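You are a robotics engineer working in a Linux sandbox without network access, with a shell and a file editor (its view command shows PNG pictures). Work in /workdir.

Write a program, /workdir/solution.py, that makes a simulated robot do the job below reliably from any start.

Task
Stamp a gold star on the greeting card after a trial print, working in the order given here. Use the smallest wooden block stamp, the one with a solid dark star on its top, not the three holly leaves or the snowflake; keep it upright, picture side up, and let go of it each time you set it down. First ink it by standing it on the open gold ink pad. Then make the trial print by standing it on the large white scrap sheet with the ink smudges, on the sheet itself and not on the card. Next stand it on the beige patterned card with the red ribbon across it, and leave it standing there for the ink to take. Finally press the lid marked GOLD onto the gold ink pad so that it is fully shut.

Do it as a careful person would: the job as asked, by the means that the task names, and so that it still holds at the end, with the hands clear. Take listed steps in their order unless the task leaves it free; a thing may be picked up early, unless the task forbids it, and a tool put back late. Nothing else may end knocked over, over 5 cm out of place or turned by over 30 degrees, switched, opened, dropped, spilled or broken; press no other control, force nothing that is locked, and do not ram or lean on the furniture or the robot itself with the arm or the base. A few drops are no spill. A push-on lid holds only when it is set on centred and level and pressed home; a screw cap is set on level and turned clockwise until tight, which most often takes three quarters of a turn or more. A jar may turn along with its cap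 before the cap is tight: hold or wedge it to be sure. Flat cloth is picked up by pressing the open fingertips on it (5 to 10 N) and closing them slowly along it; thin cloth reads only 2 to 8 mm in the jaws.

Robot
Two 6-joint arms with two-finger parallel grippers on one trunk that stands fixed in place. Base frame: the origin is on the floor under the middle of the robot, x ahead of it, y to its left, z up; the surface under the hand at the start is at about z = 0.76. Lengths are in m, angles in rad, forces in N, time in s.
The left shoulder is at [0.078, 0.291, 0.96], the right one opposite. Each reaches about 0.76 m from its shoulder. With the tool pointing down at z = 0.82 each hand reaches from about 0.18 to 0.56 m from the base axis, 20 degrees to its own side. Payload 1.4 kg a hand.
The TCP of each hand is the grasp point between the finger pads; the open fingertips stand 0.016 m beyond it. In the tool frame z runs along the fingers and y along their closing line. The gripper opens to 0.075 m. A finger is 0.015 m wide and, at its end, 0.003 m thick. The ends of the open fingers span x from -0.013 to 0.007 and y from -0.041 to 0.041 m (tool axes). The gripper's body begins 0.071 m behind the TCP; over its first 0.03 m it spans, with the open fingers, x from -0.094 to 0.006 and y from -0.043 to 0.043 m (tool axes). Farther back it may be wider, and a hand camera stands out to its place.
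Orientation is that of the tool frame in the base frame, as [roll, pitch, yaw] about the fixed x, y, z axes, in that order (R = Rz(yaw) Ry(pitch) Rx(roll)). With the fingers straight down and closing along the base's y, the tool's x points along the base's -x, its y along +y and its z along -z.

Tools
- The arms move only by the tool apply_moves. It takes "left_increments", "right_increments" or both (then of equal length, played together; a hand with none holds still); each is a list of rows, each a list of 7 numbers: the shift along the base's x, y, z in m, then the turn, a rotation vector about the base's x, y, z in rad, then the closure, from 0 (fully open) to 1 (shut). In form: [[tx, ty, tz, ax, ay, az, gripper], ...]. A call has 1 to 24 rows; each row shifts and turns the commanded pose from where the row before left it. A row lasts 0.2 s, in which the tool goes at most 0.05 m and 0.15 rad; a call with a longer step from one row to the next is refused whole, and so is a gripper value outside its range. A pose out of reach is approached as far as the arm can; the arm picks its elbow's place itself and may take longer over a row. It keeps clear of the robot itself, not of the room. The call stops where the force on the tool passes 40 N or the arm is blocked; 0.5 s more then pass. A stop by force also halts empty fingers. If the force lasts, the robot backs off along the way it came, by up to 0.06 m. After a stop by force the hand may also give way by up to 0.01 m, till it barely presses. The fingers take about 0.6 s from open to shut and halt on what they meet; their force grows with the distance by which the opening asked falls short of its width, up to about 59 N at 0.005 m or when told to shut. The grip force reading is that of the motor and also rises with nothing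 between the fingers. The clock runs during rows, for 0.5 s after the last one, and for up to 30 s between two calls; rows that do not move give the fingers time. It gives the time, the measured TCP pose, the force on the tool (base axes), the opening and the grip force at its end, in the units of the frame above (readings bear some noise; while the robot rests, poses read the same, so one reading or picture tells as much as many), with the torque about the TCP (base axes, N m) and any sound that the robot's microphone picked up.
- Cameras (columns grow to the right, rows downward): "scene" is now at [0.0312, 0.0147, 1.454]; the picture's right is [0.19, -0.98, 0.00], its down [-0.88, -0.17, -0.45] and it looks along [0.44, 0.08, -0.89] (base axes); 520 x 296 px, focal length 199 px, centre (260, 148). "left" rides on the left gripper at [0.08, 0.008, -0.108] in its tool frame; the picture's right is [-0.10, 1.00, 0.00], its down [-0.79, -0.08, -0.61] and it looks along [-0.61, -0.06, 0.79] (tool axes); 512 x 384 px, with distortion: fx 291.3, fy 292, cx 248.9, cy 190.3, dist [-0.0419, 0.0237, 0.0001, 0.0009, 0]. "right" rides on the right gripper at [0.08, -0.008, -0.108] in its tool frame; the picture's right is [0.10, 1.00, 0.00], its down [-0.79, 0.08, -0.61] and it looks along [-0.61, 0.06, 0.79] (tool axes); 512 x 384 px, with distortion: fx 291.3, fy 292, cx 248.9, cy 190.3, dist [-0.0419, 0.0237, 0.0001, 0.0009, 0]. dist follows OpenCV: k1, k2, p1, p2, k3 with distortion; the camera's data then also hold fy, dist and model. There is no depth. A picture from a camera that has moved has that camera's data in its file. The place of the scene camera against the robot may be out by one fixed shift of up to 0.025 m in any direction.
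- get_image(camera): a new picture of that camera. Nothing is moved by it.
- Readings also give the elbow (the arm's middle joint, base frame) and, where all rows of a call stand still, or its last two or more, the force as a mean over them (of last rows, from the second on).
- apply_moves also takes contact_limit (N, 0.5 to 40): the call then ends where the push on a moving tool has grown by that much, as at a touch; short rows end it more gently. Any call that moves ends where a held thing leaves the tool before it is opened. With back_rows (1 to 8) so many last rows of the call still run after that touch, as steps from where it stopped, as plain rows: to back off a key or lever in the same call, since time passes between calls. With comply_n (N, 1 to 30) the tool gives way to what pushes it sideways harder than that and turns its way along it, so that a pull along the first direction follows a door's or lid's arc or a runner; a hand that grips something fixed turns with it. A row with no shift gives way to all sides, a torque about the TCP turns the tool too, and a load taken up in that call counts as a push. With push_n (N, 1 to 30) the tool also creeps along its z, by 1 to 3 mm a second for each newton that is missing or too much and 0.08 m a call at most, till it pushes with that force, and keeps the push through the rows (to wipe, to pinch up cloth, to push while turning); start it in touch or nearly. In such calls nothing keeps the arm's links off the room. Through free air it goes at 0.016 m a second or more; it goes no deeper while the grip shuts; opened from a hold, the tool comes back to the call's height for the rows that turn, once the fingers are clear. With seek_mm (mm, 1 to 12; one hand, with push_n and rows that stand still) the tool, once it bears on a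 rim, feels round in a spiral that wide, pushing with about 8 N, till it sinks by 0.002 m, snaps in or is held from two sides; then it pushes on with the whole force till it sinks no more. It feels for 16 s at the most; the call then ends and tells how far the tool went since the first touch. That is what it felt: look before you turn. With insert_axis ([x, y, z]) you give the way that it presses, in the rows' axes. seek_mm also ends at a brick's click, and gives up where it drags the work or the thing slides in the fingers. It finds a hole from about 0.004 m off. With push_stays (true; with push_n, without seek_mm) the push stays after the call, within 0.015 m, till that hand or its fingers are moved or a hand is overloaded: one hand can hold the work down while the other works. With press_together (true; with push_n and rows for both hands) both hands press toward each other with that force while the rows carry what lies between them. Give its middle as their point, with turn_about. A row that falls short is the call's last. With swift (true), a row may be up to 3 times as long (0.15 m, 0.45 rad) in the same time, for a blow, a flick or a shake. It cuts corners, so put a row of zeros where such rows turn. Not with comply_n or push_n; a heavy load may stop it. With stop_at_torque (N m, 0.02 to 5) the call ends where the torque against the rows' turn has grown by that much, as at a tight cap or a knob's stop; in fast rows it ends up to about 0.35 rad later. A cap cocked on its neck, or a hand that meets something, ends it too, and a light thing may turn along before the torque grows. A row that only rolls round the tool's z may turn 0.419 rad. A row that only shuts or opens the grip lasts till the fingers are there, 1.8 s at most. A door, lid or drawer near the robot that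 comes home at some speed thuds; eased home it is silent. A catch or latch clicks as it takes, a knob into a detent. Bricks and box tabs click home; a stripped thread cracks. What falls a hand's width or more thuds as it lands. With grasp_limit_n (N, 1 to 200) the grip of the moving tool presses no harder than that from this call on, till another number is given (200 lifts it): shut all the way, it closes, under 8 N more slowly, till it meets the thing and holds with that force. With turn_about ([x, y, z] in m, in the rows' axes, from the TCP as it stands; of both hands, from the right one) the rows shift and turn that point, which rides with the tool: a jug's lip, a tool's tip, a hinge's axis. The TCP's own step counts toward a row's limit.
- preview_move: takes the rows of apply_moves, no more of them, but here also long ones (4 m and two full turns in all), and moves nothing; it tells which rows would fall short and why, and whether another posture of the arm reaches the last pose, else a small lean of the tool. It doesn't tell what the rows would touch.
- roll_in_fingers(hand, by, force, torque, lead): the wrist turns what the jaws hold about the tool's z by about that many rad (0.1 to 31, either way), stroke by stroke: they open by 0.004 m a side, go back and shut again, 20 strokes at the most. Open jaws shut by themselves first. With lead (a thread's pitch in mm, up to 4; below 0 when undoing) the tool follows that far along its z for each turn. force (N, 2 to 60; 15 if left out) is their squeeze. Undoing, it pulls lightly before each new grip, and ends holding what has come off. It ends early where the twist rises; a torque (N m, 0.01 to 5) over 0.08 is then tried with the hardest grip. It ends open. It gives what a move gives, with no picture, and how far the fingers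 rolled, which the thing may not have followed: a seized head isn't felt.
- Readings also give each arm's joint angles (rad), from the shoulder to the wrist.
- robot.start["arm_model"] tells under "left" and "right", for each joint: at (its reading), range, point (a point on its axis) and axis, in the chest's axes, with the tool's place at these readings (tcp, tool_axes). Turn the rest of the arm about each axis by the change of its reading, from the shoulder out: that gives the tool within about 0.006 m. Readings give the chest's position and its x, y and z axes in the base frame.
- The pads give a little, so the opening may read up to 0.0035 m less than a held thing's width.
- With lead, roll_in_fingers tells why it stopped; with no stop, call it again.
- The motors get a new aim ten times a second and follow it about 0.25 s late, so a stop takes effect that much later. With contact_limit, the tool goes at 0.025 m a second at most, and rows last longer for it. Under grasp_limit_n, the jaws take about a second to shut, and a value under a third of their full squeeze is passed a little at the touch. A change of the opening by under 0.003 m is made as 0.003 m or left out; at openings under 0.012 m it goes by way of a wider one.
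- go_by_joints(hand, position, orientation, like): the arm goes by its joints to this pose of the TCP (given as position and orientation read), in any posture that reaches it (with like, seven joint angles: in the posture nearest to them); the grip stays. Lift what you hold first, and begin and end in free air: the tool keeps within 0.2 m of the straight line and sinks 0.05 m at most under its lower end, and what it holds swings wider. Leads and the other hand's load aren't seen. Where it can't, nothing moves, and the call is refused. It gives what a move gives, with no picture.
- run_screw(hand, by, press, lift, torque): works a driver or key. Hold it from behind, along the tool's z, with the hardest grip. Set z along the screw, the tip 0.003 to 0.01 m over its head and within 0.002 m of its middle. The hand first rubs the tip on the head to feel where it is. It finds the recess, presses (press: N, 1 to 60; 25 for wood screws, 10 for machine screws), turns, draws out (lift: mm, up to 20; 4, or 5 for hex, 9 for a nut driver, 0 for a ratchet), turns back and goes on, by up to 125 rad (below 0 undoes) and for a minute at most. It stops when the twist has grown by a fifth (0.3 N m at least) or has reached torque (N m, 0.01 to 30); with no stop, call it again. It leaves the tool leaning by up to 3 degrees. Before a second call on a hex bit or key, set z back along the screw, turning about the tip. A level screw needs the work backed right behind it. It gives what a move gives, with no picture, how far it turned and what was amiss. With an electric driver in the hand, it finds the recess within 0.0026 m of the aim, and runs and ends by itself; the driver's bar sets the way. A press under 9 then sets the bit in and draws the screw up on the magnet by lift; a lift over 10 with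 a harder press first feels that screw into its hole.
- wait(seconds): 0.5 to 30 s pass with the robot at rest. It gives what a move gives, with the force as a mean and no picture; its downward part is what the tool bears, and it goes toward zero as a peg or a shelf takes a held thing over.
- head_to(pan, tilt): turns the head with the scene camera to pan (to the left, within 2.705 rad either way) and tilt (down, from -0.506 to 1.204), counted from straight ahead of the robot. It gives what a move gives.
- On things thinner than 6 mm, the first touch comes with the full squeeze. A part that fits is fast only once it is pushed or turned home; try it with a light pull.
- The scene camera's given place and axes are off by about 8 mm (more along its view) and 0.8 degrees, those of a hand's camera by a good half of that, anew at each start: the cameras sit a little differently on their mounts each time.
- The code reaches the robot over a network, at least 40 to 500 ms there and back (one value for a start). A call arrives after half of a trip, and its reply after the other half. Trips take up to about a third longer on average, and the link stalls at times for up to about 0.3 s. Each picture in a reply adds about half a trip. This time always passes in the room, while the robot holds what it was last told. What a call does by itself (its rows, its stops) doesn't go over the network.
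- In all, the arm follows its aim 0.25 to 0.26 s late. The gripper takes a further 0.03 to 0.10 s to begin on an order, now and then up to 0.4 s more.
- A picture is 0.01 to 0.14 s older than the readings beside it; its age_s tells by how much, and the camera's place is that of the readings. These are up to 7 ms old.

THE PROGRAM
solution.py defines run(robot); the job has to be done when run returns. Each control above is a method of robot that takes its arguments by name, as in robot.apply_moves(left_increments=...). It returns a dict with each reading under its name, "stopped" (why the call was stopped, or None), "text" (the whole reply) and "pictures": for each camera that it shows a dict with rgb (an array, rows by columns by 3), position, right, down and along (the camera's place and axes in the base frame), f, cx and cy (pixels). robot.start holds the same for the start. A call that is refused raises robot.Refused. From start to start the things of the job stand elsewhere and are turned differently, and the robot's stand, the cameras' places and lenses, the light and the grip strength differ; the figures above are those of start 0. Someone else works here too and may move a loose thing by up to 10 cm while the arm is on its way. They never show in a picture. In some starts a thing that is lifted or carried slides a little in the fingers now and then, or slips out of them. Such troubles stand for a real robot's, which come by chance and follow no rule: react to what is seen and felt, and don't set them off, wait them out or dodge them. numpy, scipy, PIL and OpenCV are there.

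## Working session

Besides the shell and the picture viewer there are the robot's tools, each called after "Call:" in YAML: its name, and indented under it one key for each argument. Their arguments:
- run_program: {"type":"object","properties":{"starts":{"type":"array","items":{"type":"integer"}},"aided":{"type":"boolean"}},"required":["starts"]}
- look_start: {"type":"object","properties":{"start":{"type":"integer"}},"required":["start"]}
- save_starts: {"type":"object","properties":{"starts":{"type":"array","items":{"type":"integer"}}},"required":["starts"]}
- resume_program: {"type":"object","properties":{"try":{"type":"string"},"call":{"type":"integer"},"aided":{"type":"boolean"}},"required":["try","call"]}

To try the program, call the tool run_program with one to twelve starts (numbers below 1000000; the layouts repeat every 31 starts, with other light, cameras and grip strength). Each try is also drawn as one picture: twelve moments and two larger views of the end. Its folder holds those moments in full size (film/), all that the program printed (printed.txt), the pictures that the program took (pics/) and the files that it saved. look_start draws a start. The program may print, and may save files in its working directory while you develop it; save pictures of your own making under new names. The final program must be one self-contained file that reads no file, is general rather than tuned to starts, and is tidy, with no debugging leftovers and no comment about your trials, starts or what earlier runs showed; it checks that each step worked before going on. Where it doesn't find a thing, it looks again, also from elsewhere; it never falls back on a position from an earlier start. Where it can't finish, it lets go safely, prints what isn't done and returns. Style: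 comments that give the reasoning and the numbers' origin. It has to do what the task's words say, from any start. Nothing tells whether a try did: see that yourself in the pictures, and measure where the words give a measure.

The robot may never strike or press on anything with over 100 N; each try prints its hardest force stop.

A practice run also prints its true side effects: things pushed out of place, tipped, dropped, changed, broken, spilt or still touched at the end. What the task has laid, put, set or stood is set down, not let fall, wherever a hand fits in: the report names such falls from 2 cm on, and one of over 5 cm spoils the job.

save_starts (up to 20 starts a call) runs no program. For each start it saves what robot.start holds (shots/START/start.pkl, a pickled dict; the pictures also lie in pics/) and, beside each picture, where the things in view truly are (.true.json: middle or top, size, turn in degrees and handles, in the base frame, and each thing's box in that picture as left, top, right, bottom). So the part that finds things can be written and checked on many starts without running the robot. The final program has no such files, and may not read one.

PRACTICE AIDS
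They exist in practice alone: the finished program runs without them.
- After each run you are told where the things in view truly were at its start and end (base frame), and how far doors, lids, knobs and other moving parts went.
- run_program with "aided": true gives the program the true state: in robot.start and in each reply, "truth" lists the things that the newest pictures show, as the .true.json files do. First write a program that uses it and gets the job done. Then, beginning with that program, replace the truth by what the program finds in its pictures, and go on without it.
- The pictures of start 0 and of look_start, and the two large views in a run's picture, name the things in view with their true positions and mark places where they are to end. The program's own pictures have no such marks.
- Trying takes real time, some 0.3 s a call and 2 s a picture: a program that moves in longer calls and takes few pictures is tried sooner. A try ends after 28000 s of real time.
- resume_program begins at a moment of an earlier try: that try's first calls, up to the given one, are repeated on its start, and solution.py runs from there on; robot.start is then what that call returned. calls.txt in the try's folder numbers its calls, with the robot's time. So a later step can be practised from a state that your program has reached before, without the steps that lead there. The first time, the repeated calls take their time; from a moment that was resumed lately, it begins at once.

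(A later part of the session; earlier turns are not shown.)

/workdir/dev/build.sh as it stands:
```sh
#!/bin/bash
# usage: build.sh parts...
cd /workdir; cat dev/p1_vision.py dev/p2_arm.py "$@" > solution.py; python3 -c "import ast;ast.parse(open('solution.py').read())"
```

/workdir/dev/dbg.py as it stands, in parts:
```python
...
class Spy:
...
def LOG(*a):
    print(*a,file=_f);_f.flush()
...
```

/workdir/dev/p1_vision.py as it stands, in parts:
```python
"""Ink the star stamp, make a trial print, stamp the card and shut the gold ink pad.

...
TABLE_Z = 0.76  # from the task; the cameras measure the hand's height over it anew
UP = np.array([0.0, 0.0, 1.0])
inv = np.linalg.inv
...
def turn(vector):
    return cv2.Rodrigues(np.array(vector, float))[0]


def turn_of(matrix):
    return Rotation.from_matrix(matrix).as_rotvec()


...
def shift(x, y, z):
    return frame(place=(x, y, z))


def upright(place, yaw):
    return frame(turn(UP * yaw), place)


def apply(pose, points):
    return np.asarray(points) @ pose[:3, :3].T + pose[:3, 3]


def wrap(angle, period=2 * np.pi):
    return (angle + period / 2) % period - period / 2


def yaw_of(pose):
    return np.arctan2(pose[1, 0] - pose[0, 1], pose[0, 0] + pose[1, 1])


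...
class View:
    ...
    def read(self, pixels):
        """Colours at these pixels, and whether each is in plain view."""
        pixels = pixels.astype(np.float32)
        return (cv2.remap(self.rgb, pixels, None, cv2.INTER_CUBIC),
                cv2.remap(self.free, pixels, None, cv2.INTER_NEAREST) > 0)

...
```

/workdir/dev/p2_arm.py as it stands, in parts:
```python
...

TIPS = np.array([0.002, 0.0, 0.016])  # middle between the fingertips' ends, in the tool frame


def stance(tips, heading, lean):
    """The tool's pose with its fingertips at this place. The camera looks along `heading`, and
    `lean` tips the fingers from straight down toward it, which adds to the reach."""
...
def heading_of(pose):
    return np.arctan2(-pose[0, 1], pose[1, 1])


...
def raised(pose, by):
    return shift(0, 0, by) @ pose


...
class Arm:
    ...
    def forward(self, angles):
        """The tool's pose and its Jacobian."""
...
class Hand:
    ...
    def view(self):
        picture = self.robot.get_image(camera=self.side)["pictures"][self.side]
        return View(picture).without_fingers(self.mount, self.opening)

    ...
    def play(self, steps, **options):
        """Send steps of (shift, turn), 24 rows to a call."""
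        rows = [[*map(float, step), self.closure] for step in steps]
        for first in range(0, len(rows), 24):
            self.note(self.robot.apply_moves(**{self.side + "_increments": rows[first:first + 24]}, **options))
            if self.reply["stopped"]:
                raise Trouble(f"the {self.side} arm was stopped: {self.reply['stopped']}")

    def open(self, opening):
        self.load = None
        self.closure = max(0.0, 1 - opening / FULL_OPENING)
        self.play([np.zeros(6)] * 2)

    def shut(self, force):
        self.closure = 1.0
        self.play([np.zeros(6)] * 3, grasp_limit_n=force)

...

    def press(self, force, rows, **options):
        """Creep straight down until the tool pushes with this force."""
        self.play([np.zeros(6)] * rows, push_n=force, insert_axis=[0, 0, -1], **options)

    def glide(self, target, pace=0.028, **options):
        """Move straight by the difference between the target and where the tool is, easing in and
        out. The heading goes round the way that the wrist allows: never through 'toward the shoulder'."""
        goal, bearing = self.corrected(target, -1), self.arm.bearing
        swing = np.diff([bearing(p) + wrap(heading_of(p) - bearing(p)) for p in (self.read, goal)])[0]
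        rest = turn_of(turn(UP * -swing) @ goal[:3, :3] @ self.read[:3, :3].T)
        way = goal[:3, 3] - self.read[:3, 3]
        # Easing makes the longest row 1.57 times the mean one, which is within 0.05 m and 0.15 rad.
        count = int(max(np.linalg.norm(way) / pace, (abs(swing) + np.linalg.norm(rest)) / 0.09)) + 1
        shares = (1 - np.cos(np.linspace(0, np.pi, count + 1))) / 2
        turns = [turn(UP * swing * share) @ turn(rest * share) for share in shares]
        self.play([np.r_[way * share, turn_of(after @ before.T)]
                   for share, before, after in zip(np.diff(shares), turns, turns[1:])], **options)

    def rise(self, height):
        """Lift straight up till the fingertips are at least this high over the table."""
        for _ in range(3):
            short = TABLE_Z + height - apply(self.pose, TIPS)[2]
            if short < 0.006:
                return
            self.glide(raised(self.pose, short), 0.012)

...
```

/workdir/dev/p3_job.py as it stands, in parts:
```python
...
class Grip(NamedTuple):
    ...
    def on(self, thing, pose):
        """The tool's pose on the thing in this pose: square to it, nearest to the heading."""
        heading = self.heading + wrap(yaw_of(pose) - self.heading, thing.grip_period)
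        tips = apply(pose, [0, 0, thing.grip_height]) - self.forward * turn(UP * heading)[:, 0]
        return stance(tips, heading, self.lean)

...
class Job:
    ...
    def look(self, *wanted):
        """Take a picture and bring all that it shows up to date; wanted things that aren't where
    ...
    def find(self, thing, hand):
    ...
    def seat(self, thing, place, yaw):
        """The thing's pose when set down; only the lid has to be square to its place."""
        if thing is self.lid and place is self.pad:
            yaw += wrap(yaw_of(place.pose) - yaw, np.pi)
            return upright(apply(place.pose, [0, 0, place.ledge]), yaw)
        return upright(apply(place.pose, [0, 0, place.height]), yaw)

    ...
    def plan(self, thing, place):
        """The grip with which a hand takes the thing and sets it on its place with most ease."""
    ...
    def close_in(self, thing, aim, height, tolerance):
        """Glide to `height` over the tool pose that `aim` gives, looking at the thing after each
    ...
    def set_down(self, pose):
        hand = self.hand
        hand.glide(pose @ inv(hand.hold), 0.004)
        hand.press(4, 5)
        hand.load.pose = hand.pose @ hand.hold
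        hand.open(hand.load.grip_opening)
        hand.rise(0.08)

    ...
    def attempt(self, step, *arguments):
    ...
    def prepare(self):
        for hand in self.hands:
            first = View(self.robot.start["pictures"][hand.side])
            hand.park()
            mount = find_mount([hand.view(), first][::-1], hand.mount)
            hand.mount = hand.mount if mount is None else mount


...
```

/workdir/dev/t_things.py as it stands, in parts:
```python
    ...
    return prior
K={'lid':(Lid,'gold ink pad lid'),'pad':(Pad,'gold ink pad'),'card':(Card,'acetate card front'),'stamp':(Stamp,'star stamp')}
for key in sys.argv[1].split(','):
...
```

```bash
cd /workdir && cut -c1-250 $(ls -d runs/* | tail -1)/log.txt | tail -n +5
```

```text
   #13 t=33.1 {'grasp_limit_n': 25} [374.3  26.7 836.7] [-0.4, -0.3, 0.3] 0.0 []
touch [369.6  23.3   2.5] rot [-0.5  0.3 -0.1] F [-2.9, -4.5, 4.6] [0.04, -0.02, 0.04] q [ 850 1014 1115  991 1566 -449]
f 5 cmd [ -4.4  -2.6 -14.8] [368.2  24.5   1.6] rot [-0.4  0.2  0. ] F [-2.1, -3.1, 9.7] [0.06, 0.06, 0.03] q [ 853 1011 1122  983 1566 -447]
f 10 cmd [ -9.1  -5.6 -29.4] [368.3  24.5   0.8] rot [-0.7  0.7  0. ] F [3.4, 4.2, 13.2] [-0.06, 0.16, -0.02] q [ 852 1023 1103  998 1564 -447]
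f 15 cmd [-14.2  -8.9 -43.9] [367.8  24.6  -0.5] rot [-0.9  0.9 -0. ] F [-3.3, -3.5, 17.6] [0.02, 0.08, 0.01] q [ 853 1031 1093 1007 1562 -447]
f 20 cmd [-19.6 -12.7 -58.1] [367.7  24.6  -1.5] rot [-0.7  0.7  0. ] F [2.0, 1.2, 23.3] [-0.08, 0.12, 0.05] q [ 853 1028 1105  997 1562 -447]
f 25 cmd [-25.4 -16.8 -72.2] [367.   25.   -2.3] rot [-0.7  0.7  0. ] F [-1.7, -0.6, 26.8] [-0.02, 0.06, 0.04] q [ 855 1028 1108  991 1562 -445]
f 20 cmd [-19.6 -12.7 -58.1] [367.4  24.7  -1.5] rot [-0.8  0.9  0. ] F [-0.5, -1.2, 23.0] [0.01, 0.04, 0.03] q [ 853 1030 1100 1000 1562 -445]
f 10 cmd [ -9.1  -5.6 -29.4] [368.   24.5   0.5] rot [-0.6  0.5  0. ] F [-2.7, -3.1, 13.0] [0.07, 0.01, 0.02] q [ 853 1021 1108  995 1564 -447]
f 0 cmd [0. 0. 0.] [368.9  24.1   2.3] rot [-0.7  0.3 -0.1] F [-3.6, -3.7, 4.9] [0.1, 0.01, 0.05] q [ 853 1014 1114  993 1569 -447]
up [370.7  25.2  59.8] rot [-0.8  0.4  0. ] F [0.2, -0.7, -2.4] [0.02, -0.04, 0.04] q [ 852  965  972 1189 1569 -449]
   #29 t=60.2 {'grasp_limit_n': 25} [476.1  28.5 839.2] [3.2, 3.5, -1.2] 0.0 []
touch [480.1  30.6   6. ] rot [ 0.3 -0.   0.1] F [-6.0, -4.7, 8.6] [-0.14, 0.1, -0.03] q [ 639  972 1197  576 1386 -426]
f 5 cmd [-15.  -12.5 -22.8] [480.2  31.    4.8] rot [0.4 0.3 0.1] F [-0.7, -1.4, 13.9] [-0.09, 0.09, -0.01] q [ 637  979 1189  581 1381 -426]
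f 10 cmd [-30.8 -25.7 -43.9] [479.8  30.7   3.5] rot [ 0.2  0.6 -0. ] F [-3.0, -1.3, 17.3] [-0.2, 0.13, -0.02] q [ 637  984 1183  586 1379 -424]
f 15 cmd [-47.4 -39.5 -63.3] [479.1  30.4   1.6] rot [-0.3  1.3 -0. ] F [-2.9, -2.5, 21.4] [-0.17, 0.14, 0.02] q [ 637 1000 1155  613 1379 -422]
f 20 cmd [-64.7 -53.7 -80.8] [476.5  29.9  -1.4] rot [-0.5  2.   0.1] F [1.9, 0.9, 27.1] [-0.2, 0.2, 0.05] q [ 639 1007 1152  621 1375 -422]
   #38 t=75.8 {} [478.9  29.1 783.8] [-2.0, -0.7, 4.0] 0.0 ['stops so far: 1', 'stopped in row 6 (right hand): the arm was blocked (hand on something outside); the commanded pose is now the measured one']
the right arm was stopped: stopped in row 6 (right hand): the arm was blocked (hand on something outside); the commanded pose is now the measured one
   #39 t=77.5 {} [469.4  21.1 810.7] [1.4, 0.1, -2.0] 0.0 ['stops so far: 1']
   #40 t=78.8 {} [470.   21.7 837.7] [0.6, -0.8, -1.7] 0.0 ['stops so far: 1']
up [470.9  25.2  60.5] rot [-1.6  3.9  0. ] F [0.6, -0.8, -1.7] [0.04, -0.04, 0.05] q [ 635  939 1021  859 1368 -424]
```

```bash
cd /workdir
python3 - <<'E'
s=open('dev/p2_arm.py').read()
a=s.index("    def press(self, force, rows");b=s.index("    def glide(")
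s=s[:a]+'''    def press(self, force):
        """Push straight down with the fingertips, then ease off. The joints are springs, so each is
        aimed as far past its place as its share of the load bends it, and the tips stay put."""
        angles = np.array(self.reply[self.side + "_joint angles"])[self.arm.joints]
        pose, jacobian = self.arm.forward(angles)
        bend = force * jacobian.T @ np.r_[-UP, np.cross(pose[:3, :3] @ TIPS, -UP)] / STIFFNESS
        poses = [self.arm.forward(angles + bend * share)[0] for share in np.linspace(0, 1, 2 + int(force / 2))]
        steps = np.array([np.r_[(b - a)[:3, 3], turn_of(b[:3, :3] @ a[:3, :3].T)] for a, b in zip(poses, poses[1:])])
        self.play([*steps, np.zeros(6), np.zeros(6)])
        self.play(-steps[::-1])

'''+s[b:]
s=s.replace('''in the tool frame


def stance''','''in the tool frame
STIFFNESS = np.array([80, 80, 80, 10, 10, 10])  # N m per rad: each joint's torque over its lag


def stance''')
open('dev/p2_arm.py','w').write(s)
s=open('dev/p3_job.py').read()
s=s.replace("hand.press(4, 5)","hand.press(3)")
open('dev/p3_job.py','w').write(s)
E
cat > dev/x1.py <<'E'
def rel(robot):
    l,p=robot.truth['gold ink pad lid'],robot.truth['gold ink pad']
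    d=turn(UP*-np.radians(HEAD[0]))@(np.array(l['centre'])-p['centre'])*1000
    return 'TRUE lid-pad %s dyaw %.0f tilt %s z %s pad %s %s'%(d[:2],wrap(l['yaw']-p['yaw'],180),l['tilt'],l['foot_top_z'],p['centre'],p['yaw'])
HEAD=[0]
def run(robot):
    global VERB
    robot=Spy(robot);job=Job(robot);job.prepare();hand=job.right;lid,pad=job.lid,job.pad
    job.find(pad,hand);job.find(pad,hand);job.find(lid,hand)
    grip,heading=job.plan(lid,pad)
    job.attempt(job.take,lid,grip);job.on_table.remove(lid)
    yaw=heading+yaw_of(hand.pose@hand.hold)-heading_of(hand.pose)
    heading=yaw_of(job.seat(lid,pad,heading));HEAD[0]=np.degrees(heading)
    fw=turn(UP*heading)[:,0]
    def aim(o=0): return shift(*fw*o)@job.seat(lid,pad,yaw)@inv(hand.hold)
    def off(): return turn(UP*-heading)@((hand.pose@hand.hold)[:3,3]-job.seat(lid,pad,yaw)[:3,3])
    def believed(): return 'BEL %s'%(off()*1000)
    job.close_in(pad,lambda:aim(0.022),0.028,0.003)
    for h in (0.028,0.02,0.014,0.011,0.011,0.011,0.011,0.011,0.011,0.011,0.011):
        hand.glide(raised(aim(),h),0.004);LOG('H',h,believed())
        o=off()
        if h<0.015 and abs(o[0])<0.0007 and abs(o[1])<0.0015 and o[2]<0.014: break
    hand.view();LOG('hover',believed(),rel(robot))
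    lid.pose=job.seat(lid,pad,yaw)
    hand.open(0.075);job.look(lid);LOG('dropped',rel(robot))
    g=grip._replace(heading=heading)
    for i in range(3):
        hand.glide(g.on(lid,upright([*pad.pose[:2,3],TABLE_Z],yaw_of(pad.pose))),0.004)
        if apply(hand.pose,TIPS)[2]<TABLE_Z+0.004: break
    job.look(lid);LOG('down',rel(robot))
    hand.shut(10);job.look(lid);LOG('squeezed',rel(robot))
    hand.open(0.075);job.look(lid);LOG('opened',rel(robot))
    hand.rise(0.05);job.look(lid);LOG('up',rel(robot))
    hand.shut(25)
    def top(): return stance([*lid.pose[:2,3],TABLE_Z+0.019],heading,min(grip.lean,0.3))
    job.close_in(lid,top,0.012,0.003)
    for i in range(2): hand.glide(top(),0.004)
    job.look(lid);LOG('touch',rel(robot));VERB=True
    for f in (4,8,14,20):
        hand.press(f);job.look(lid);LOG('pressed',f,rel(robot))
    VERB=False
    hand.rise(0.08);job.look(lid);LOG('  left',rel(robot))
E
dev/build.sh dev/p3_job.py dev/dbg.py dev/x1.py
```

```text
(no output)
```

Call:
run_program:
  starts: [0,2,3]
  aided: true

```text
start 0: the program ran to its end; ended at 103 s after 69 calls; force stops 0; side effects: none; picture: runs/015_start0/film.png
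truly, at the start (base frame, m): star stamp middle [0.544, -0.174, 0.772], turned -86.0 degrees; gold ink pad middle [0.462, -0.063, 0.768], turned 97.0 degrees; scrap card sheet middle [0.404, 0.146, 0.76], turned 88.0 degrees; acetate card front middle [0.405, 0.181, 0.761], turned 43.0 degrees; brown ink pad lid middle [0.35, -0.415, 0.773], turned 178.0 degrees; brown ink pad middle [0.35, -0.415, 0.768], turned 178.0 degrees; embossing machine crank middle [0.525, -0.456, 0.906], turned to 0.0 degrees (shut 0.0, open 360.0); embossing machine roller middle [0.525, -0.595, 0.824], turned to 0.0 degrees (shut 0.0, open 360.0); embossing machine middle [0.525, -0.595, 0.849], turned 90.0 degrees; red ink pad lid middle [0.335, -0.32, 0.773], turned 92.0 degrees; red ink pad middle [0.335, -0.32, 0.768], turned 92.0 degrees; navy eraser block middle [0.357, 0.37, 0.77], turned 76.0 degrees; white foam tape roll middle [0.386, 0.381, 0.782], turned 77.0 degrees; gold ink pad lid middle [0.37, -0.07, 0.766], turned 90.0 degrees; gold border sticker middle [0.547, 0.184, 0.761], turned 108.0 degrees; grey sanding block middle [0.469, 0.37, 0.78], turned 78.0 degrees
truly, at the end (base frame, m): star stamp middle [0.544, -0.174, 0.772], turned -86.0 degrees; gold ink pad middle [0.462, -0.064, 0.768], turned 97.0 degrees; scrap card sheet middle [0.404, 0.146, 0.76], turned 88.0 degrees; acetate card front middle [0.405, 0.181, 0.761], turned 43.0 degrees; gold ink pad lid middle [0.461, -0.069, 0.775], turned 97.0 degrees; square stamp block middle [0.61, -0.065, 0.766], turned 81.0 degrees; holly stamp middle [0.59, 0.03, 0.772], turned 90.0 degrees; snowflake stamp middle [0.615, -0.15, 0.772], turned 102.0 degrees; navy eraser block middle [0.357, 0.37, 0.77],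 turned 76.0 degrees; white foam tape roll middle [0.386, 0.381, 0.782], turned 77.0 degrees; stamping platform lid middle [0.57, -0.29, 0.78], turned to -0.2 degrees (shut 0.0, open 115.0); stamping platform middle [0.57, -0.29, 0.772], turned 90.0 degrees; green ink pad lid middle [0.71, -0.155, 0.766], turned 86.0 degrees; gold border sticker middle [0.547, 0.184, 0.761], turned 108.0 degrees; clear plastic tray middle [0.43, 0.387, 0.775], turned 76.0 degrees; red ink pad lid middle [0.335, -0.32, 0.773], turned 92.0 degrees
truly, parts that move: embossing machine crank turns from 0 (shut) to 360 (open) degrees: 0 at the start, 0 to 0 on the way, 0 at the end; embossing machine roller turns from 0 (shut) to 360 (open) degrees: 0 at the start, 0 to 0 on the way, 0 at the end; stamping platform lid turns from 0 (shut) to 115 (open) degrees: -0.2 at the start, -0.2 to -0.2 on the way, -0.2 at the end

start 2: the program crashed; ended at 113 s after 84 calls; force stops 0; side effects: none; picture: runs/015_start2/film.png
truly, at the start (base frame, m): star stamp middle [0.437, -0.154, 0.772], turned -39.0 degrees; gold ink pad middle [0.552, -0.104, 0.768], turned 63.0 degrees; scrap card sheet middle [0.454, 0.146, 0.76], turned 88.0 degrees; acetate card front middle [0.455, 0.181, 0.761], turned 43.0 degrees; gold ink pad lid middle [0.42, -0.07, 0.766], turned 90.0 degrees; red ink pad lid middle [0.385, -0.32, 0.773], turned 92.0 degrees; red ink pad middle [0.385, -0.32, 0.768], turned 92.0 degrees; navy eraser block middle [0.407, 0.37, 0.77], turned 76.0 degrees; white foam tape roll middle [0.436, 0.381, 0.782], turned 77.0 degrees; brown ink pad lid middle [0.4, -0.415, 0.773], turned 178.0 degrees; brown ink pad middle [0.4, -0.415, 0.768], turned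 178.0 degrees; gold border sticker middle [0.597, 0.184, 0.761], turned 108.0 degrees; grey sanding block middle [0.519, 0.37, 0.78], turned 78.0 degrees; gem sticker sheet middle [0.615, 0.188, 0.76], turned 108.0 degrees; clear plastic tray middle [0.48, 0.387, 0.775], turned 76.0 degrees; black foam stamping mat middle [0.495, 0.385, 0.77], turned 77.0 degrees
truly, at the end (base frame, m): star stamp middle [0.437, -0.154, 0.772], turned -39.0 degrees; gold ink pad middle [0.54, -0.111, 0.768], turned 64.0 degrees; scrap card sheet middle [0.454, 0.146, 0.76], turned 88.0 degrees; acetate card front middle [0.455, 0.181, 0.761], turned 43.0 degrees; gold ink pad lid middle [0.54, -0.111, 0.775], turned 63.0 degrees; square stamp block middle [0.66, -0.065, 0.766], turned 81.0 degrees; snowflake stamp middle [0.665, -0.15, 0.772], turned 102.0 degrees; holly stamp middle [0.64, 0.03, 0.772], turned 90.0 degrees; stamping platform lid middle [0.62, -0.29, 0.78], turned to -0.2 degrees (shut 0.0, open 115.0); greeting cling stamp middle [0.625, -0.29, 0.775], turned 90.0 degrees; stamping platform middle [0.62, -0.29, 0.772], turned 90.0 degrees; green ink pad middle [0.745, -0.045, 0.768], turned 96.0 degrees; green ink pad lid middle [0.76, -0.155, 0.766], turned 86.0 degrees; felt ink blender middle [0.768, -0.25, 0.793], turned 90.0 degrees; navy eraser block middle [0.407, 0.37, 0.77], turned 76.0 degrees; red ink pad lid middle [0.385, -0.32, 0.773], turned 92.0 degrees
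truly, parts that move: embossing machine crank turns from 0 (shut) to 360 (open) degrees: 0 at the start, 0 to 0 on the way, 0 at the end; seal press lever turns from 24 (shut) to 0 (open) degrees: 24 at the start, 24 to 24 on the way, 24 at the end; stamping platform lid turns from 0 (shut) to 115 (open) degrees: -0.2 at the start, -0.2 to -0.2 on the way, -0.2 at the end
Beginning again: something is in the way at the GOLD lid.
Traceback (most recent call last):
  File "solution.py", line 1147, in run
    job.close_in(lid,top,0.012,0.003)
    ~~~~~~~~~~~~^^^^^^^^^^^^^^^^^^^^^
  File "solution.py", line 1092, in g
    try: r=f(self,*a,**k)
           ~^^^^^^^^^^^^^
  File "solution.py", line 943, in close_in
    raise OutOfSight(f"{thing.name} has been moved")
<run_path>.OutOfSight: the GOLD lid has been moved

start 3: the program ran to its end; ended at 108 s after 72 calls; force stops 0; side effects: none; picture: runs/015_start3/film.png
truly, at the start (base frame, m): star stamp middle [0.369, -0.163, 0.772], turned 138.0 degrees; gold ink pad middle [0.43, -0.07, 0.768], turned 90.0 degrees; scrap card sheet middle [0.354, 0.146, 0.76], turned 88.0 degrees; acetate card front middle [0.355, 0.181, 0.761], turned 43.0 degrees; gold ink pad lid middle [0.32, -0.07, 0.766], turned 90.0 degrees; red ink pad lid middle [0.285, -0.32, 0.773], turned 92.0 degrees; red ink pad middle [0.285, -0.32, 0.768], turned 92.0 degrees; gold border sticker middle [0.497, 0.184, 0.761], turned 108.0 degrees; square stamp block middle [0.56, -0.065, 0.766], turned 81.0 degrees; snowflake stamp middle [0.565, -0.15, 0.772], turned 102.0 degrees; holly stamp middle [0.54, 0.03, 0.772], turned 90.0 degrees; gem sticker sheet middle [0.515, 0.188, 0.76], turned 108.0 degrees; stamping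 platform lid middle [0.52, -0.29, 0.78], turned to -0.2 degrees (shut 0.0, open 115.0); pearl sticker sheet middle [0.501, 0.257, 0.76], turned 80.0 degrees; greeting cling stamp middle [0.525, -0.29, 0.775], turned 90.0 degrees; stamping platform middle [0.52, -0.29, 0.772], turned 90.0 degrees
truly, at the end (base frame, m): star stamp middle [0.369, -0.163, 0.772], turned 138.0 degrees; gold ink pad middle [0.425, -0.071, 0.768], turned 88.0 degrees; scrap card sheet middle [0.354, 0.146, 0.76], turned 88.0 degrees; acetate card front middle [0.355, 0.181, 0.761], turned 43.0 degrees; gold ink pad lid middle [0.425, -0.071, 0.773], turned 88.0 degrees; square stamp block middle [0.56, -0.065, 0.766], turned 81.0 degrees; holly stamp middle [0.54, 0.03, 0.772], turned 90.0 degrees; snowflake stamp middle [0.565, -0.15, 0.772], turned 102.0 degrees; navy eraser block middle [0.307, 0.37, 0.77], turned 76.0 degrees; white foam tape roll middle [0.336, 0.381, 0.782], turned 77.0 degrees; green ink pad middle [0.645, -0.045, 0.768], turned 96.0 degrees; stamping platform lid middle [0.52, -0.29, 0.78], turned to -0.2 degrees (shut 0.0, open 115.0); stamping platform middle [0.52, -0.29, 0.772], turned 90.0 degrees; clear plastic tray middle [0.38, 0.387, 0.775], turned 76.0 degrees; black foam stamping mat middle [0.395, 0.385, 0.77], turned 77.0 degrees; green ink pad lid middle [0.66, -0.155, 0.766], turned 86.0 degrees
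truly, parts that move: stamping platform lid turns from 0 (shut) to 115 (open) degrees: -0.2 at the start, -0.2 to -0.2 on the way, -0.2 at the end; embossing machine crank turns from 0 (shut) to 360 (open) degrees: 0 at the start, 0 to 0 on the way, 0 at the end
```

```bash
cd /workdir && for d in $(ls -d runs/* | tail -3); do echo $d; grep PLAN $d/log.txt; grep -A70 'closed in 0.028' $d/log.txt | sed -e 's/ sag \[[^]]*\] d[-0-9.]*//' | cut -c1-170; done
```

```text
runs/015_start0
PLAN the GOLD lid -> the gold ink pad: right lean 0.00 take 90 set 97 fwd 0.000
  closed in 0.028 off [ 0.  -0.4 -0.2]
H 0.028 BEL [-1.8  4.1 16.9]
H 0.02 BEL [-1.1 -0.4 19.4]
H 0.014 BEL [-0.3 -1.5 17.6]
H 0.011 BEL [ 0.4 -0.8 13.8]
hover BEL [ 0.4 -0.8 13.8] TRUE lid-pad [ 0.9 -1.1] dyaw 0 tilt 1 z [0.78, 0.793] pad [0.462, -0.063, 0.768] 97.0
 #38 r tips [460.6 -54.3  25.4] h97 OK Lid [460.8 -57.0 10.6 y98.1 t1.5] q[0.99, 1.0, 0.76, 0.67] 
dropped TRUE lid-pad [-2.1 -0.7] dyaw 1 tilt 2 z [0.768, 0.783] pad [0.462, -0.063, 0.768] 97.0
 #41 r tips [460.5 -54.5   1.9] h97 OK Lid [461.1 -57.0 10.0 y97.5 t1.4] q[0.99, 0.85, 0.77, 0.68] 
down TRUE lid-pad [-2.1 -0.7] dyaw 1 tilt 2 z [0.768, 0.783] pad [0.462, -0.063, 0.768] 97.0
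   #42 t=64.7 {'grasp_limit_n': 10} [460.1 -52.5 779.2] [-1.9, -1.5, 2.3] 0.0678 []
 #43 r tips [460.3 -54.5   2. ] h97 OK Lid [460.6 -57.0 10.2 y97.3 t1.6] q[0.97, 0.78, 0.78, 0.68] 
squeezed TRUE lid-pad [-2.1 -0.7] dyaw 0 tilt 2 z [0.768, 0.783] pad [0.462, -0.063, 0.768] 97.0
 #45 r tips [460.3 -54.5   1.9] h97 OK Lid [460.5 -57.0 10.1 y97.3 t1.5] q[0.99, 0.85, 0.77, 0.68] 
opened TRUE lid-pad [-2.1 -0.7] dyaw 0 tilt 2 z [0.768, 0.783] pad [0.462, -0.063, 0.768] 97.0
 #48 r tips [455.6 -57.9  50.3] h97 OK Lid [458.8 -57.8 11.0 y97.3 t1.6] q[1.0, 1.0, 0.76, 0.67] 
up TRUE lid-pad [-2.8  1.4] dyaw 0 tilt 2 z [0.768, 0.783] pad [0.462, -0.063, 0.768] 97.0
   #49 t=74.9 {'grasp_limit_n': 25} [456.8 -54.6 831.5] [0.0, 0.4, -1.2] 0.0 []
 #51 r tips [458.1 -56.7  33. ] h97 OK Lid [459.7 -58.0 10.8 y97.2 t1.5] q[1.0, 0.72, 0.76, 0.67] 
  closed in 0.012 off [ 1.6 -1.4 -2. ]
 #54 r tips [462.2 -55.7  23.4] h98 OK Lid [459.4 -58.7 9.8 y97.1 t1.6] q[1.0, 0.71, 0.77, 0.68] 
touch TRUE lid-pad [-2.8  1.4] dyaw 0 tilt 2 z [0.768, 0.783] pad [0.462, -0.063, 0.768] 97.0
   #55 t=81.4 {} [461.5 -53.4 798.6] [-5.1, -2.9, 5.7] 0.0 []
   #56 t=82.8 {} [462.4 -53.6 800.4] [5.3, 3.8, 3.7] 0.0 []
 #57 r tips [462.8 -55.4  23.2] h97 OK Lid [460.2 -58.4 9.5 y97.1 t2.3] q[1.0, 0.71, 0.76, 0.67] 
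pressed 4 TRUE lid-pad [-2.8  1.4] dyaw 0 tilt 2 z [0.767, 0.783] pad [0.462, -0.063, 0.768] 97.0
   #58 t=85.4 {} [461.1 -53.3 797.8] [-0.4, 0.4, 10.7] 0.0 []
   #59 t=87.1 {} [462.2 -53.7 800.2] [5.2, 3.1, 4.1] 0.0 []
 #60 r tips [462.6 -55.6  23. ] h97 OK Lid [460.0 -58.4 9.3 y97.1 t2.4] q[1.0, 0.71, 0.76, 0.67] 
pressed 8 TRUE lid-pad [-4.   0.5] dyaw 0 tilt 3 z [0.767, 0.783] pad [0.462, -0.063, 0.768] 97.0
   #61 t=90.2 {} [461.  -53.2 796.3] [0.8, 0.7, 16.4] 0.0 []
   #62 t=92.6 {} [461.7 -53.3 800.4] [6.2, 5.6, 3.8] 0.0 []
 #63 r tips [462.1 -55.2  23.2] h97 OK Lid [459.5 -58.1 9.5 y97.2 t2.4] q[1.0, 0.71, 0.75, 0.67] 
pressed 14 TRUE lid-pad [-4.   0.5] dyaw 0 tilt 3 z [0.767, 0.783] pad [0.462, -0.063, 0.768] 97.0
   #64 t=96.4 {} [460.4 -53.6 794.8] [-0.6, 0.8, 21.9] 0.0 []
   #65 t=99.3 {} [462.4 -55.4 800.1] [4.8, 5.1, 4.5] 0.0 []
 #66 r tips [462.8 -57.3  22.9] h97 OK Lid [460.2 -60.2 9.2 y97.0 t2.4] q[1.0, 0.71, 0.75, 0.67] 
pressed 20 TRUE lid-pad [-5.   0.6] dyaw 0 tilt 3 z [0.767, 0.783] pad [0.462, -0.063, 0.768] 97.0
 #69 r tips [456.6 -63.   80. ] h97 OK Lid [459.5 -62.3 10.0 y97.1 t2.2] q[1.0, 0.85, 0.73, 0.67] 
  left TRUE lid-pad [-4.8  1.6] dyaw 0 tilt 3 z [0.767, 0.783] pad [0.462, -0.064, 0.768] 97.0
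runs/015_start2
PLAN the GOLD lid -> the gold ink pad: right lean 0.52 take 93 set 66 fwd 0.000
  closed in 0.028 off [ 0.  -0.2 -1. ]
H 0.028 BEL [-3.4  1.5 15.3]
H 0.02 BEL [-0.3 -0.9 19.5]
H 0.014 BEL [-0.6  0.1 15.1]
H 0.011 BEL [ 0.8 -0.1 13.8]
H 0.011 BEL [ 0.6 -0.8 15.3]
H 0.011 BEL [-0.6 -0.5 15.1]
H 0.011 BEL [-0.3 -0.5 11.7]
hover BEL [-0.3 -0.5 11.7] TRUE lid-pad [-0.1 -2.2] dyaw 0 tilt 0 z [0.778, 0.791] pad [0.552, -0.104, 0.768] 63.0
 #70 r tips [555.6 -96.   24. ] h66 OK Lid [555.8 -96.9 11.5 y65.6 t1.9] q[0.93, 0.98, 0.68, 0.66] 
dropped TRUE lid-pad [-1.  -2.6] dyaw 0 tilt 2 z [0.769, 0.783] pad [0.552, -0.104, 0.768] 63.0
 #74 r tips [559.6 -94.4  10.2] h65 OK Lid [556.4 -96.2 9.5 y65.4 t1.6] q[0.93, 0.83, 0.62, 0.64] 
down TRUE lid-pad [-0.1 -2.2] dyaw 0 tilt 2 z [0.769, 0.783] pad [0.553, -0.103, 0.768] 63.0
   #75 t=101.5 {'grasp_limit_n': 10} [556.2 -99.4 789.3] [-1.3, -0.9, 6.7] 0.0678 []
 #76 r tips [559.1 -93.3  10.3] h65 OK Lid [557.5 -95.7 9.8 y65.2 t1.4] q[0.95, 0.74, 0.62, 0.63] 
squeezed TRUE lid-pad [ 0.4 -0.9] dyaw 0 tilt 2 z [0.769, 0.783] pad [0.556, -0.104, 0.768] 63.0
 #78 r tips [560.4 -93.4  10.8] h66 OK Lid [555.8 -94.7 10.4 y65.1 t1.1] q[0.9, 0.84, 0.62, 0.64] 
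opened TRUE lid-pad [-0.5 -1.3] dyaw 0 tilt 1 z [0.769, 0.783] pad [0.554, -0.102, 0.768] 63.0
 #81 r tips [ 541.1 -104.2   45.9] h65 MISS Lid [555.8 -94.7 10.4 y65.1 t1.1] q[0.3, 0.78] 
up TRUE lid-pad [0. 0.] dyaw -1 tilt 0 z [0.769, 0.781] pad [0.54, -0.111, 0.768] 64.0
   #82 t=111.7 {'grasp_limit_n': 25} [ 540.9 -109.7  829.2] [1.0, -0.2, -1.4] 0.0 []
 #84 r tips [559.8 -94.7  42.8] h66 OK Lid [541.6 -102.8 8.5 y65.6 t0.4] q[1.0, 0.94, 0.78, 0.7] 
runs/015_start3
PLAN the GOLD lid -> the gold ink pad: right lean 0.00 take 87 set 87 fwd 0.000
  closed in 0.028 off [-2.2 -1.3 -2.7]
H 0.028 BEL [-3.8  4.6 18. ]
H 0.02 BEL [ 0.2 -1.7 18.7]
H 0.014 BEL [ 0.6 -1.1 17.5]
H 0.011 BEL [ 0.2 -0.7 14.7]
H 0.011 BEL [ 0.3 -0.6 13.3]
hover BEL [ 0.3 -0.6 13.3] TRUE lid-pad [0. 0.] dyaw 0 tilt 1 z [0.78, 0.793] pad [0.43, -0.07, 0.768] 90.0
 #39 r tips [428.2 -72.6  21.3] h87 OK Lid [427.9 -72.1 9.0 y86.6 t0.3] q[0.97, 1.0, 0.79, 0.68] 
dropped TRUE lid-pad [ 0.1 -1. ] dyaw 0 tilt 0 z [0.769, 0.781] pad [0.43, -0.07, 0.768] 90.0
 #42 r tips [425.5 -72.5   1.2] h87 OK Lid [427.6 -72.1 8.5 y86.5 t0.2] q[0.99, 0.86, 0.8, 0.68] 
down TRUE lid-pad [ 0.1 -1. ] dyaw 0 tilt 0 z [0.769, 0.781] pad [0.43, -0.07, 0.768] 90.0
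   #43 t=67.2 {'grasp_limit_n': 10} [425.8 -70.5 775.5] [-4.6, -2.7, 1.6] 0.0678 []
 #44 r tips [425.6 -72.5   1.2] h87 OK Lid [425.6 -71.9 8.8 y86.2 t0.6] q[0.97, 0.77, 0.8, 0.68] 
squeezed TRUE lid-pad [0. 0.] dyaw 0 tilt 0 z [0.769, 0.781] pad [0.429, -0.07, 0.768] 90.0
 #46 r tips [428.3 -72.2   1.5] h87 OK Lid [425.6 -71.4 8.7 y86.4 t0.3] q[0.99, 0.88, 0.79, 0.68] 
opened TRUE lid-pad [0. 0.] dyaw 0 tilt 0 z [0.769, 0.781] pad [0.429, -0.07, 0.768] 90.0
 #49 r tips [420.1 -77.8  50.2] h86 OK Lid [421.0 -72.9 9.7 y84.8 t0.4] q[1.0, 1.0, 0.79, 0.68] 
up TRUE lid-pad [0. 0.] dyaw 0 tilt 0 z [0.769, 0.781] pad [0.425, -0.071, 0.768] 88.0
   #50 t=77.6 {'grasp_limit_n': 25} [422.2 -74.3 828.4] [3.4, 2.4, 0.1] 0.0 []
 #52 r tips [424.7 -71.8  35.2] h87 OK Lid [421.4 -70.8 9.5 y84.9 t0.9] q[1.0, 0.72, 0.77, 0.68] 
 #54 r tips [420.3 -71.1  32.6] h87 OK Lid [420.5 -71.6 8.5 y85.0 t0.8] q[1.0, 0.71, 0.78, 0.68] 
  closed in 0.012 off [ 0.1 -0.5 -1.6]
 #57 r tips [421.5 -70.2  21.8] h86 OK Lid [420.7 -71.8 8.7 y84.9 t0.8] q[1.0, 0.7, 0.78, 0.68] 
touch TRUE lid-pad [0. 0.] dyaw 0 tilt 0 z [0.768, 0.781] pad [0.425, -0.071, 0.768] 88.0
   #58 t=85.6 {} [421.3 -67.8 795.1] [1.8, -0.4, 6.8] 0.0 []
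   #59 t=86.9 {} [421.7 -68.6 796. ] [1.7, 0.4, 2.9] 0.0 []
 #60 r tips [421.8 -70.7  21.7] h86 OK Lid [421.0 -72.3 8.6 y84.8 t0.9] q[1.0, 0.7, 0.78, 0.68] 
pressed 4 TRUE lid-pad [0. 0.] dyaw 0 tilt 0 z [0.768, 0.781] pad [0.425, -0.071, 0.768] 88.0
   #61 t=89.5 {} [421.  -68.3 794.3] [0.0, -0.5, 10.0] 0.0 []
   #62 t=91.2 {} [422.2 -68.8 796. ] [5.0, 4.6, 2.4] 0.0 []
 #63 r tips [422.3 -70.9  21.7] h86 OK Lid [421.5 -72.5 8.6 y84.7 t0.9] q[1.0, 0.7, 0.78, 0.68] 
pressed 8 TRUE lid-pad [0. 0.] dyaw 0 tilt 0 z [0.768, 0.781] pad [0.425, -0.071, 0.768] 88.0
   #64 t=94.5 {} [420.9 -68.  792.4] [-2.5, -1.8, 15.5] 0.0 ['heard: snap']
   #65 t=96.8 {} [422.4 -69.2 794.5] [1.7, 2.0, 3.9] 0.0 []
 #66 r tips [422.4 -71.3  20.2] h86 OK Lid [421.7 -72.9 7.1 y84.7 t0.7] q[1.0, 0.7, 0.77, 0.67] 
pressed 14 TRUE lid-pad [0. 0.] dyaw 0 tilt 0 z [0.767, 0.779] pad [0.425, -0.071, 0.768] 88.0
   #67 t=100.7 {} [420.7 -67.8 791.5] [0.4, 0.9, 21.3] 0.0 []
   #68 t=103.6 {} [421.9 -69.2 794.6] [-1.0, 0.1, 3.0] 0.0 []
 #69 r tips [422.  -71.3  20.3] h86 OK Lid [421.2 -72.9 7.1 y84.7 t0.8] q[1.0, 0.7, 0.78, 0.68] 
pressed 20 TRUE lid-pad [0. 0.] dyaw 0 tilt 0 z [0.767, 0.779] pad [0.425, -0.071, 0.768] 88.0
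 #72 r tips [416.  -75.9  80.6] h86 OK Lid [421.2 -74.0 8.3 y84.7 t0.7] q[1.0, 0.84, 0.76, 0.67] 
  left TRUE lid-pad [0. 0.] dyaw 0 tilt 0 z [0.767, 0.779] pad [0.425, -0.071, 0.768] 88.0
```

```bash
cd /workdir
ls runs/007*/ runs/006*/ runs/005*/ runs/004*/; cat dev/t_lag.py; tail -40 runs/007*/solution.py
```

```text
runs/004_start3/:
calls.txt
film
film.png
log.pkl
pics
printed.txt
solution.py

runs/005_start0/:
calls.txt
film
film.png
log.pkl
pics
printed.txt
solution.py

runs/005_start1/:
calls.txt
film
film.png
log.pkl
pics
printed.txt
solution.py

runs/005_start15/:
calls.txt
film
film.png
log.pkl
pics
printed.txt
solution.py

runs/005_start19/:
calls.txt
film
film.png
log.pkl
pics
printed.txt
solution.py

runs/005_start2/:
calls.txt
film
film.png
log.pkl
pics
printed.txt
solution.py

runs/005_start4/:
calls.txt
film
film.png
log.pkl
pics
printed.txt
solution.py

runs/005_start5/:
calls.txt
film
film.png
log.pkl
pics
printed.txt
solution.py

runs/005_start8/:
calls.txt
film
film.png
log.pkl
pics
printed.txt
solution.py

runs/006_start15/:
calls.txt
film
film.png
pics
printed.txt
solution.py

runs/007_start15/:
calls.txt
film
film.png
out.pkl
pics
printed.txt
solution.py
import sys,pickle; sys.path.insert(0,'dev')
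from kin import *
np.set_printoptions(precision=1,suppress=True,linewidth=170)
for s in (0,1,2,4,5,8,15,19):
    L=pickle.load(open(f'runs/005_start{s}/log.pkl','rb'))
    arm=Arm(L[0]['arm_model']['right'],np.array(L[0]['chest position']))
    qp=np.array(L[0]['right_joint angles']);D=[];G=[]
    for r in L:
        if r.get('hand')!='right': continue
        q=np.array(r['right_joint angles'])
        qr,_=arm.ik(np.array(r['right_position']),Rot.from_euler('xyz',r['right_orientation']).as_matrix(),q)
        qc,_=arm.ik(*r['cmd'],q)
        D.append((qc-qr)[arm.idx]*1000);G.append((q-qp)[arm.idx]*1000);qp=q
        if s==0: print(D[-1],G[-1],r['right_ft_force'])
    D=np.array(D);G=np.array(G)
    print(s,'pos',np.array([np.median(D[G[:,j]>30,j]) for j in range(6)]),'neg',np.array([np.median(D[G[:,j]<-30,j]) for j in range(6)]))
    def play(self, steps, **options):
        """Send steps of (shift, turn), 24 rows to a call."""
        rows = [[*map(float, step), self.closure] for step in steps]
        for first in range(0, len(rows), 24):
            self.note(self.robot.apply_moves(**{self.side + "_increments": rows[first:first + 24]}, **options))
            if self.reply["stopped"]:
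                return

    def glide(self, target, pace=0.028, **options):
        """Move straight by the difference between the target and where the tool is, easing in and
        out. The heading goes round the way that the wrist allows: never through 'toward the shoulder'."""
        goal, bearing = self.corrected(target, -1), self.arm.bearing
        swing = np.diff([bearing(p) + wrap(heading_of(p) - bearing(p)) for p in (self.read, goal)])[0]
        rest = turn_of(turn(UP * -swing) @ goal[:3, :3] @ self.read[:3, :3].T)
        way = goal[:3, 3] - self.read[:3, 3]
        # Easing makes the longest row 1.57 times the mean one, which is within 0.05 m and 0.15 rad.
        count = int(max(np.linalg.norm(way) / pace, (abs(swing) + np.linalg.norm(rest)) / 0.09)) + 1
        shares = (1 - np.cos(np.linspace(0, np.pi, count + 1))) / 2
        turns = [turn(UP * swing * share) @ turn(rest * share) for share in shares]
        self.play([np.r_[way * share, turn_of(after @ before.T)]
                   for share, before, after in zip(np.diff(shares), turns, turns[1:])], **options)


def run(robot):
    import pickle
    np.set_printoptions(precision=1,suppress=True,linewidth=170)
    L,R=Hand(robot,'left'),Hand(robot,'right')
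    L.glide(stance([0.25,0.33,0.97],0,0))
    R.glide(stance([0.28,R.pose[1,3],0.98],0,0))
    R.glide(stance([0.3,-0.15,0.95],0,0))
    T=stance([0.5,-0.08,0.84],0.3,0.2);out={}
    for j in range(6):
        R.glide(T);q0=R.arm.solve(R.read);c=0;o=[]
        st=[0.002,0.003,0.003,0.002,0.002,0.002][j]
        for d in [1]*12+[-1]*22+[1]*14:
            J=R.arm.forward(q0+np.eye(6)[j]*c)[1]
            R.play([J[:,j]*d*st]);c+=d*st
            o.append(np.r_[c,R.arm.solve(R.read)-q0,R.reply['right_ft_force']])
        out[j]=np.array(o)
    pickle.dump(out,open('out.pkl','wb'))
```

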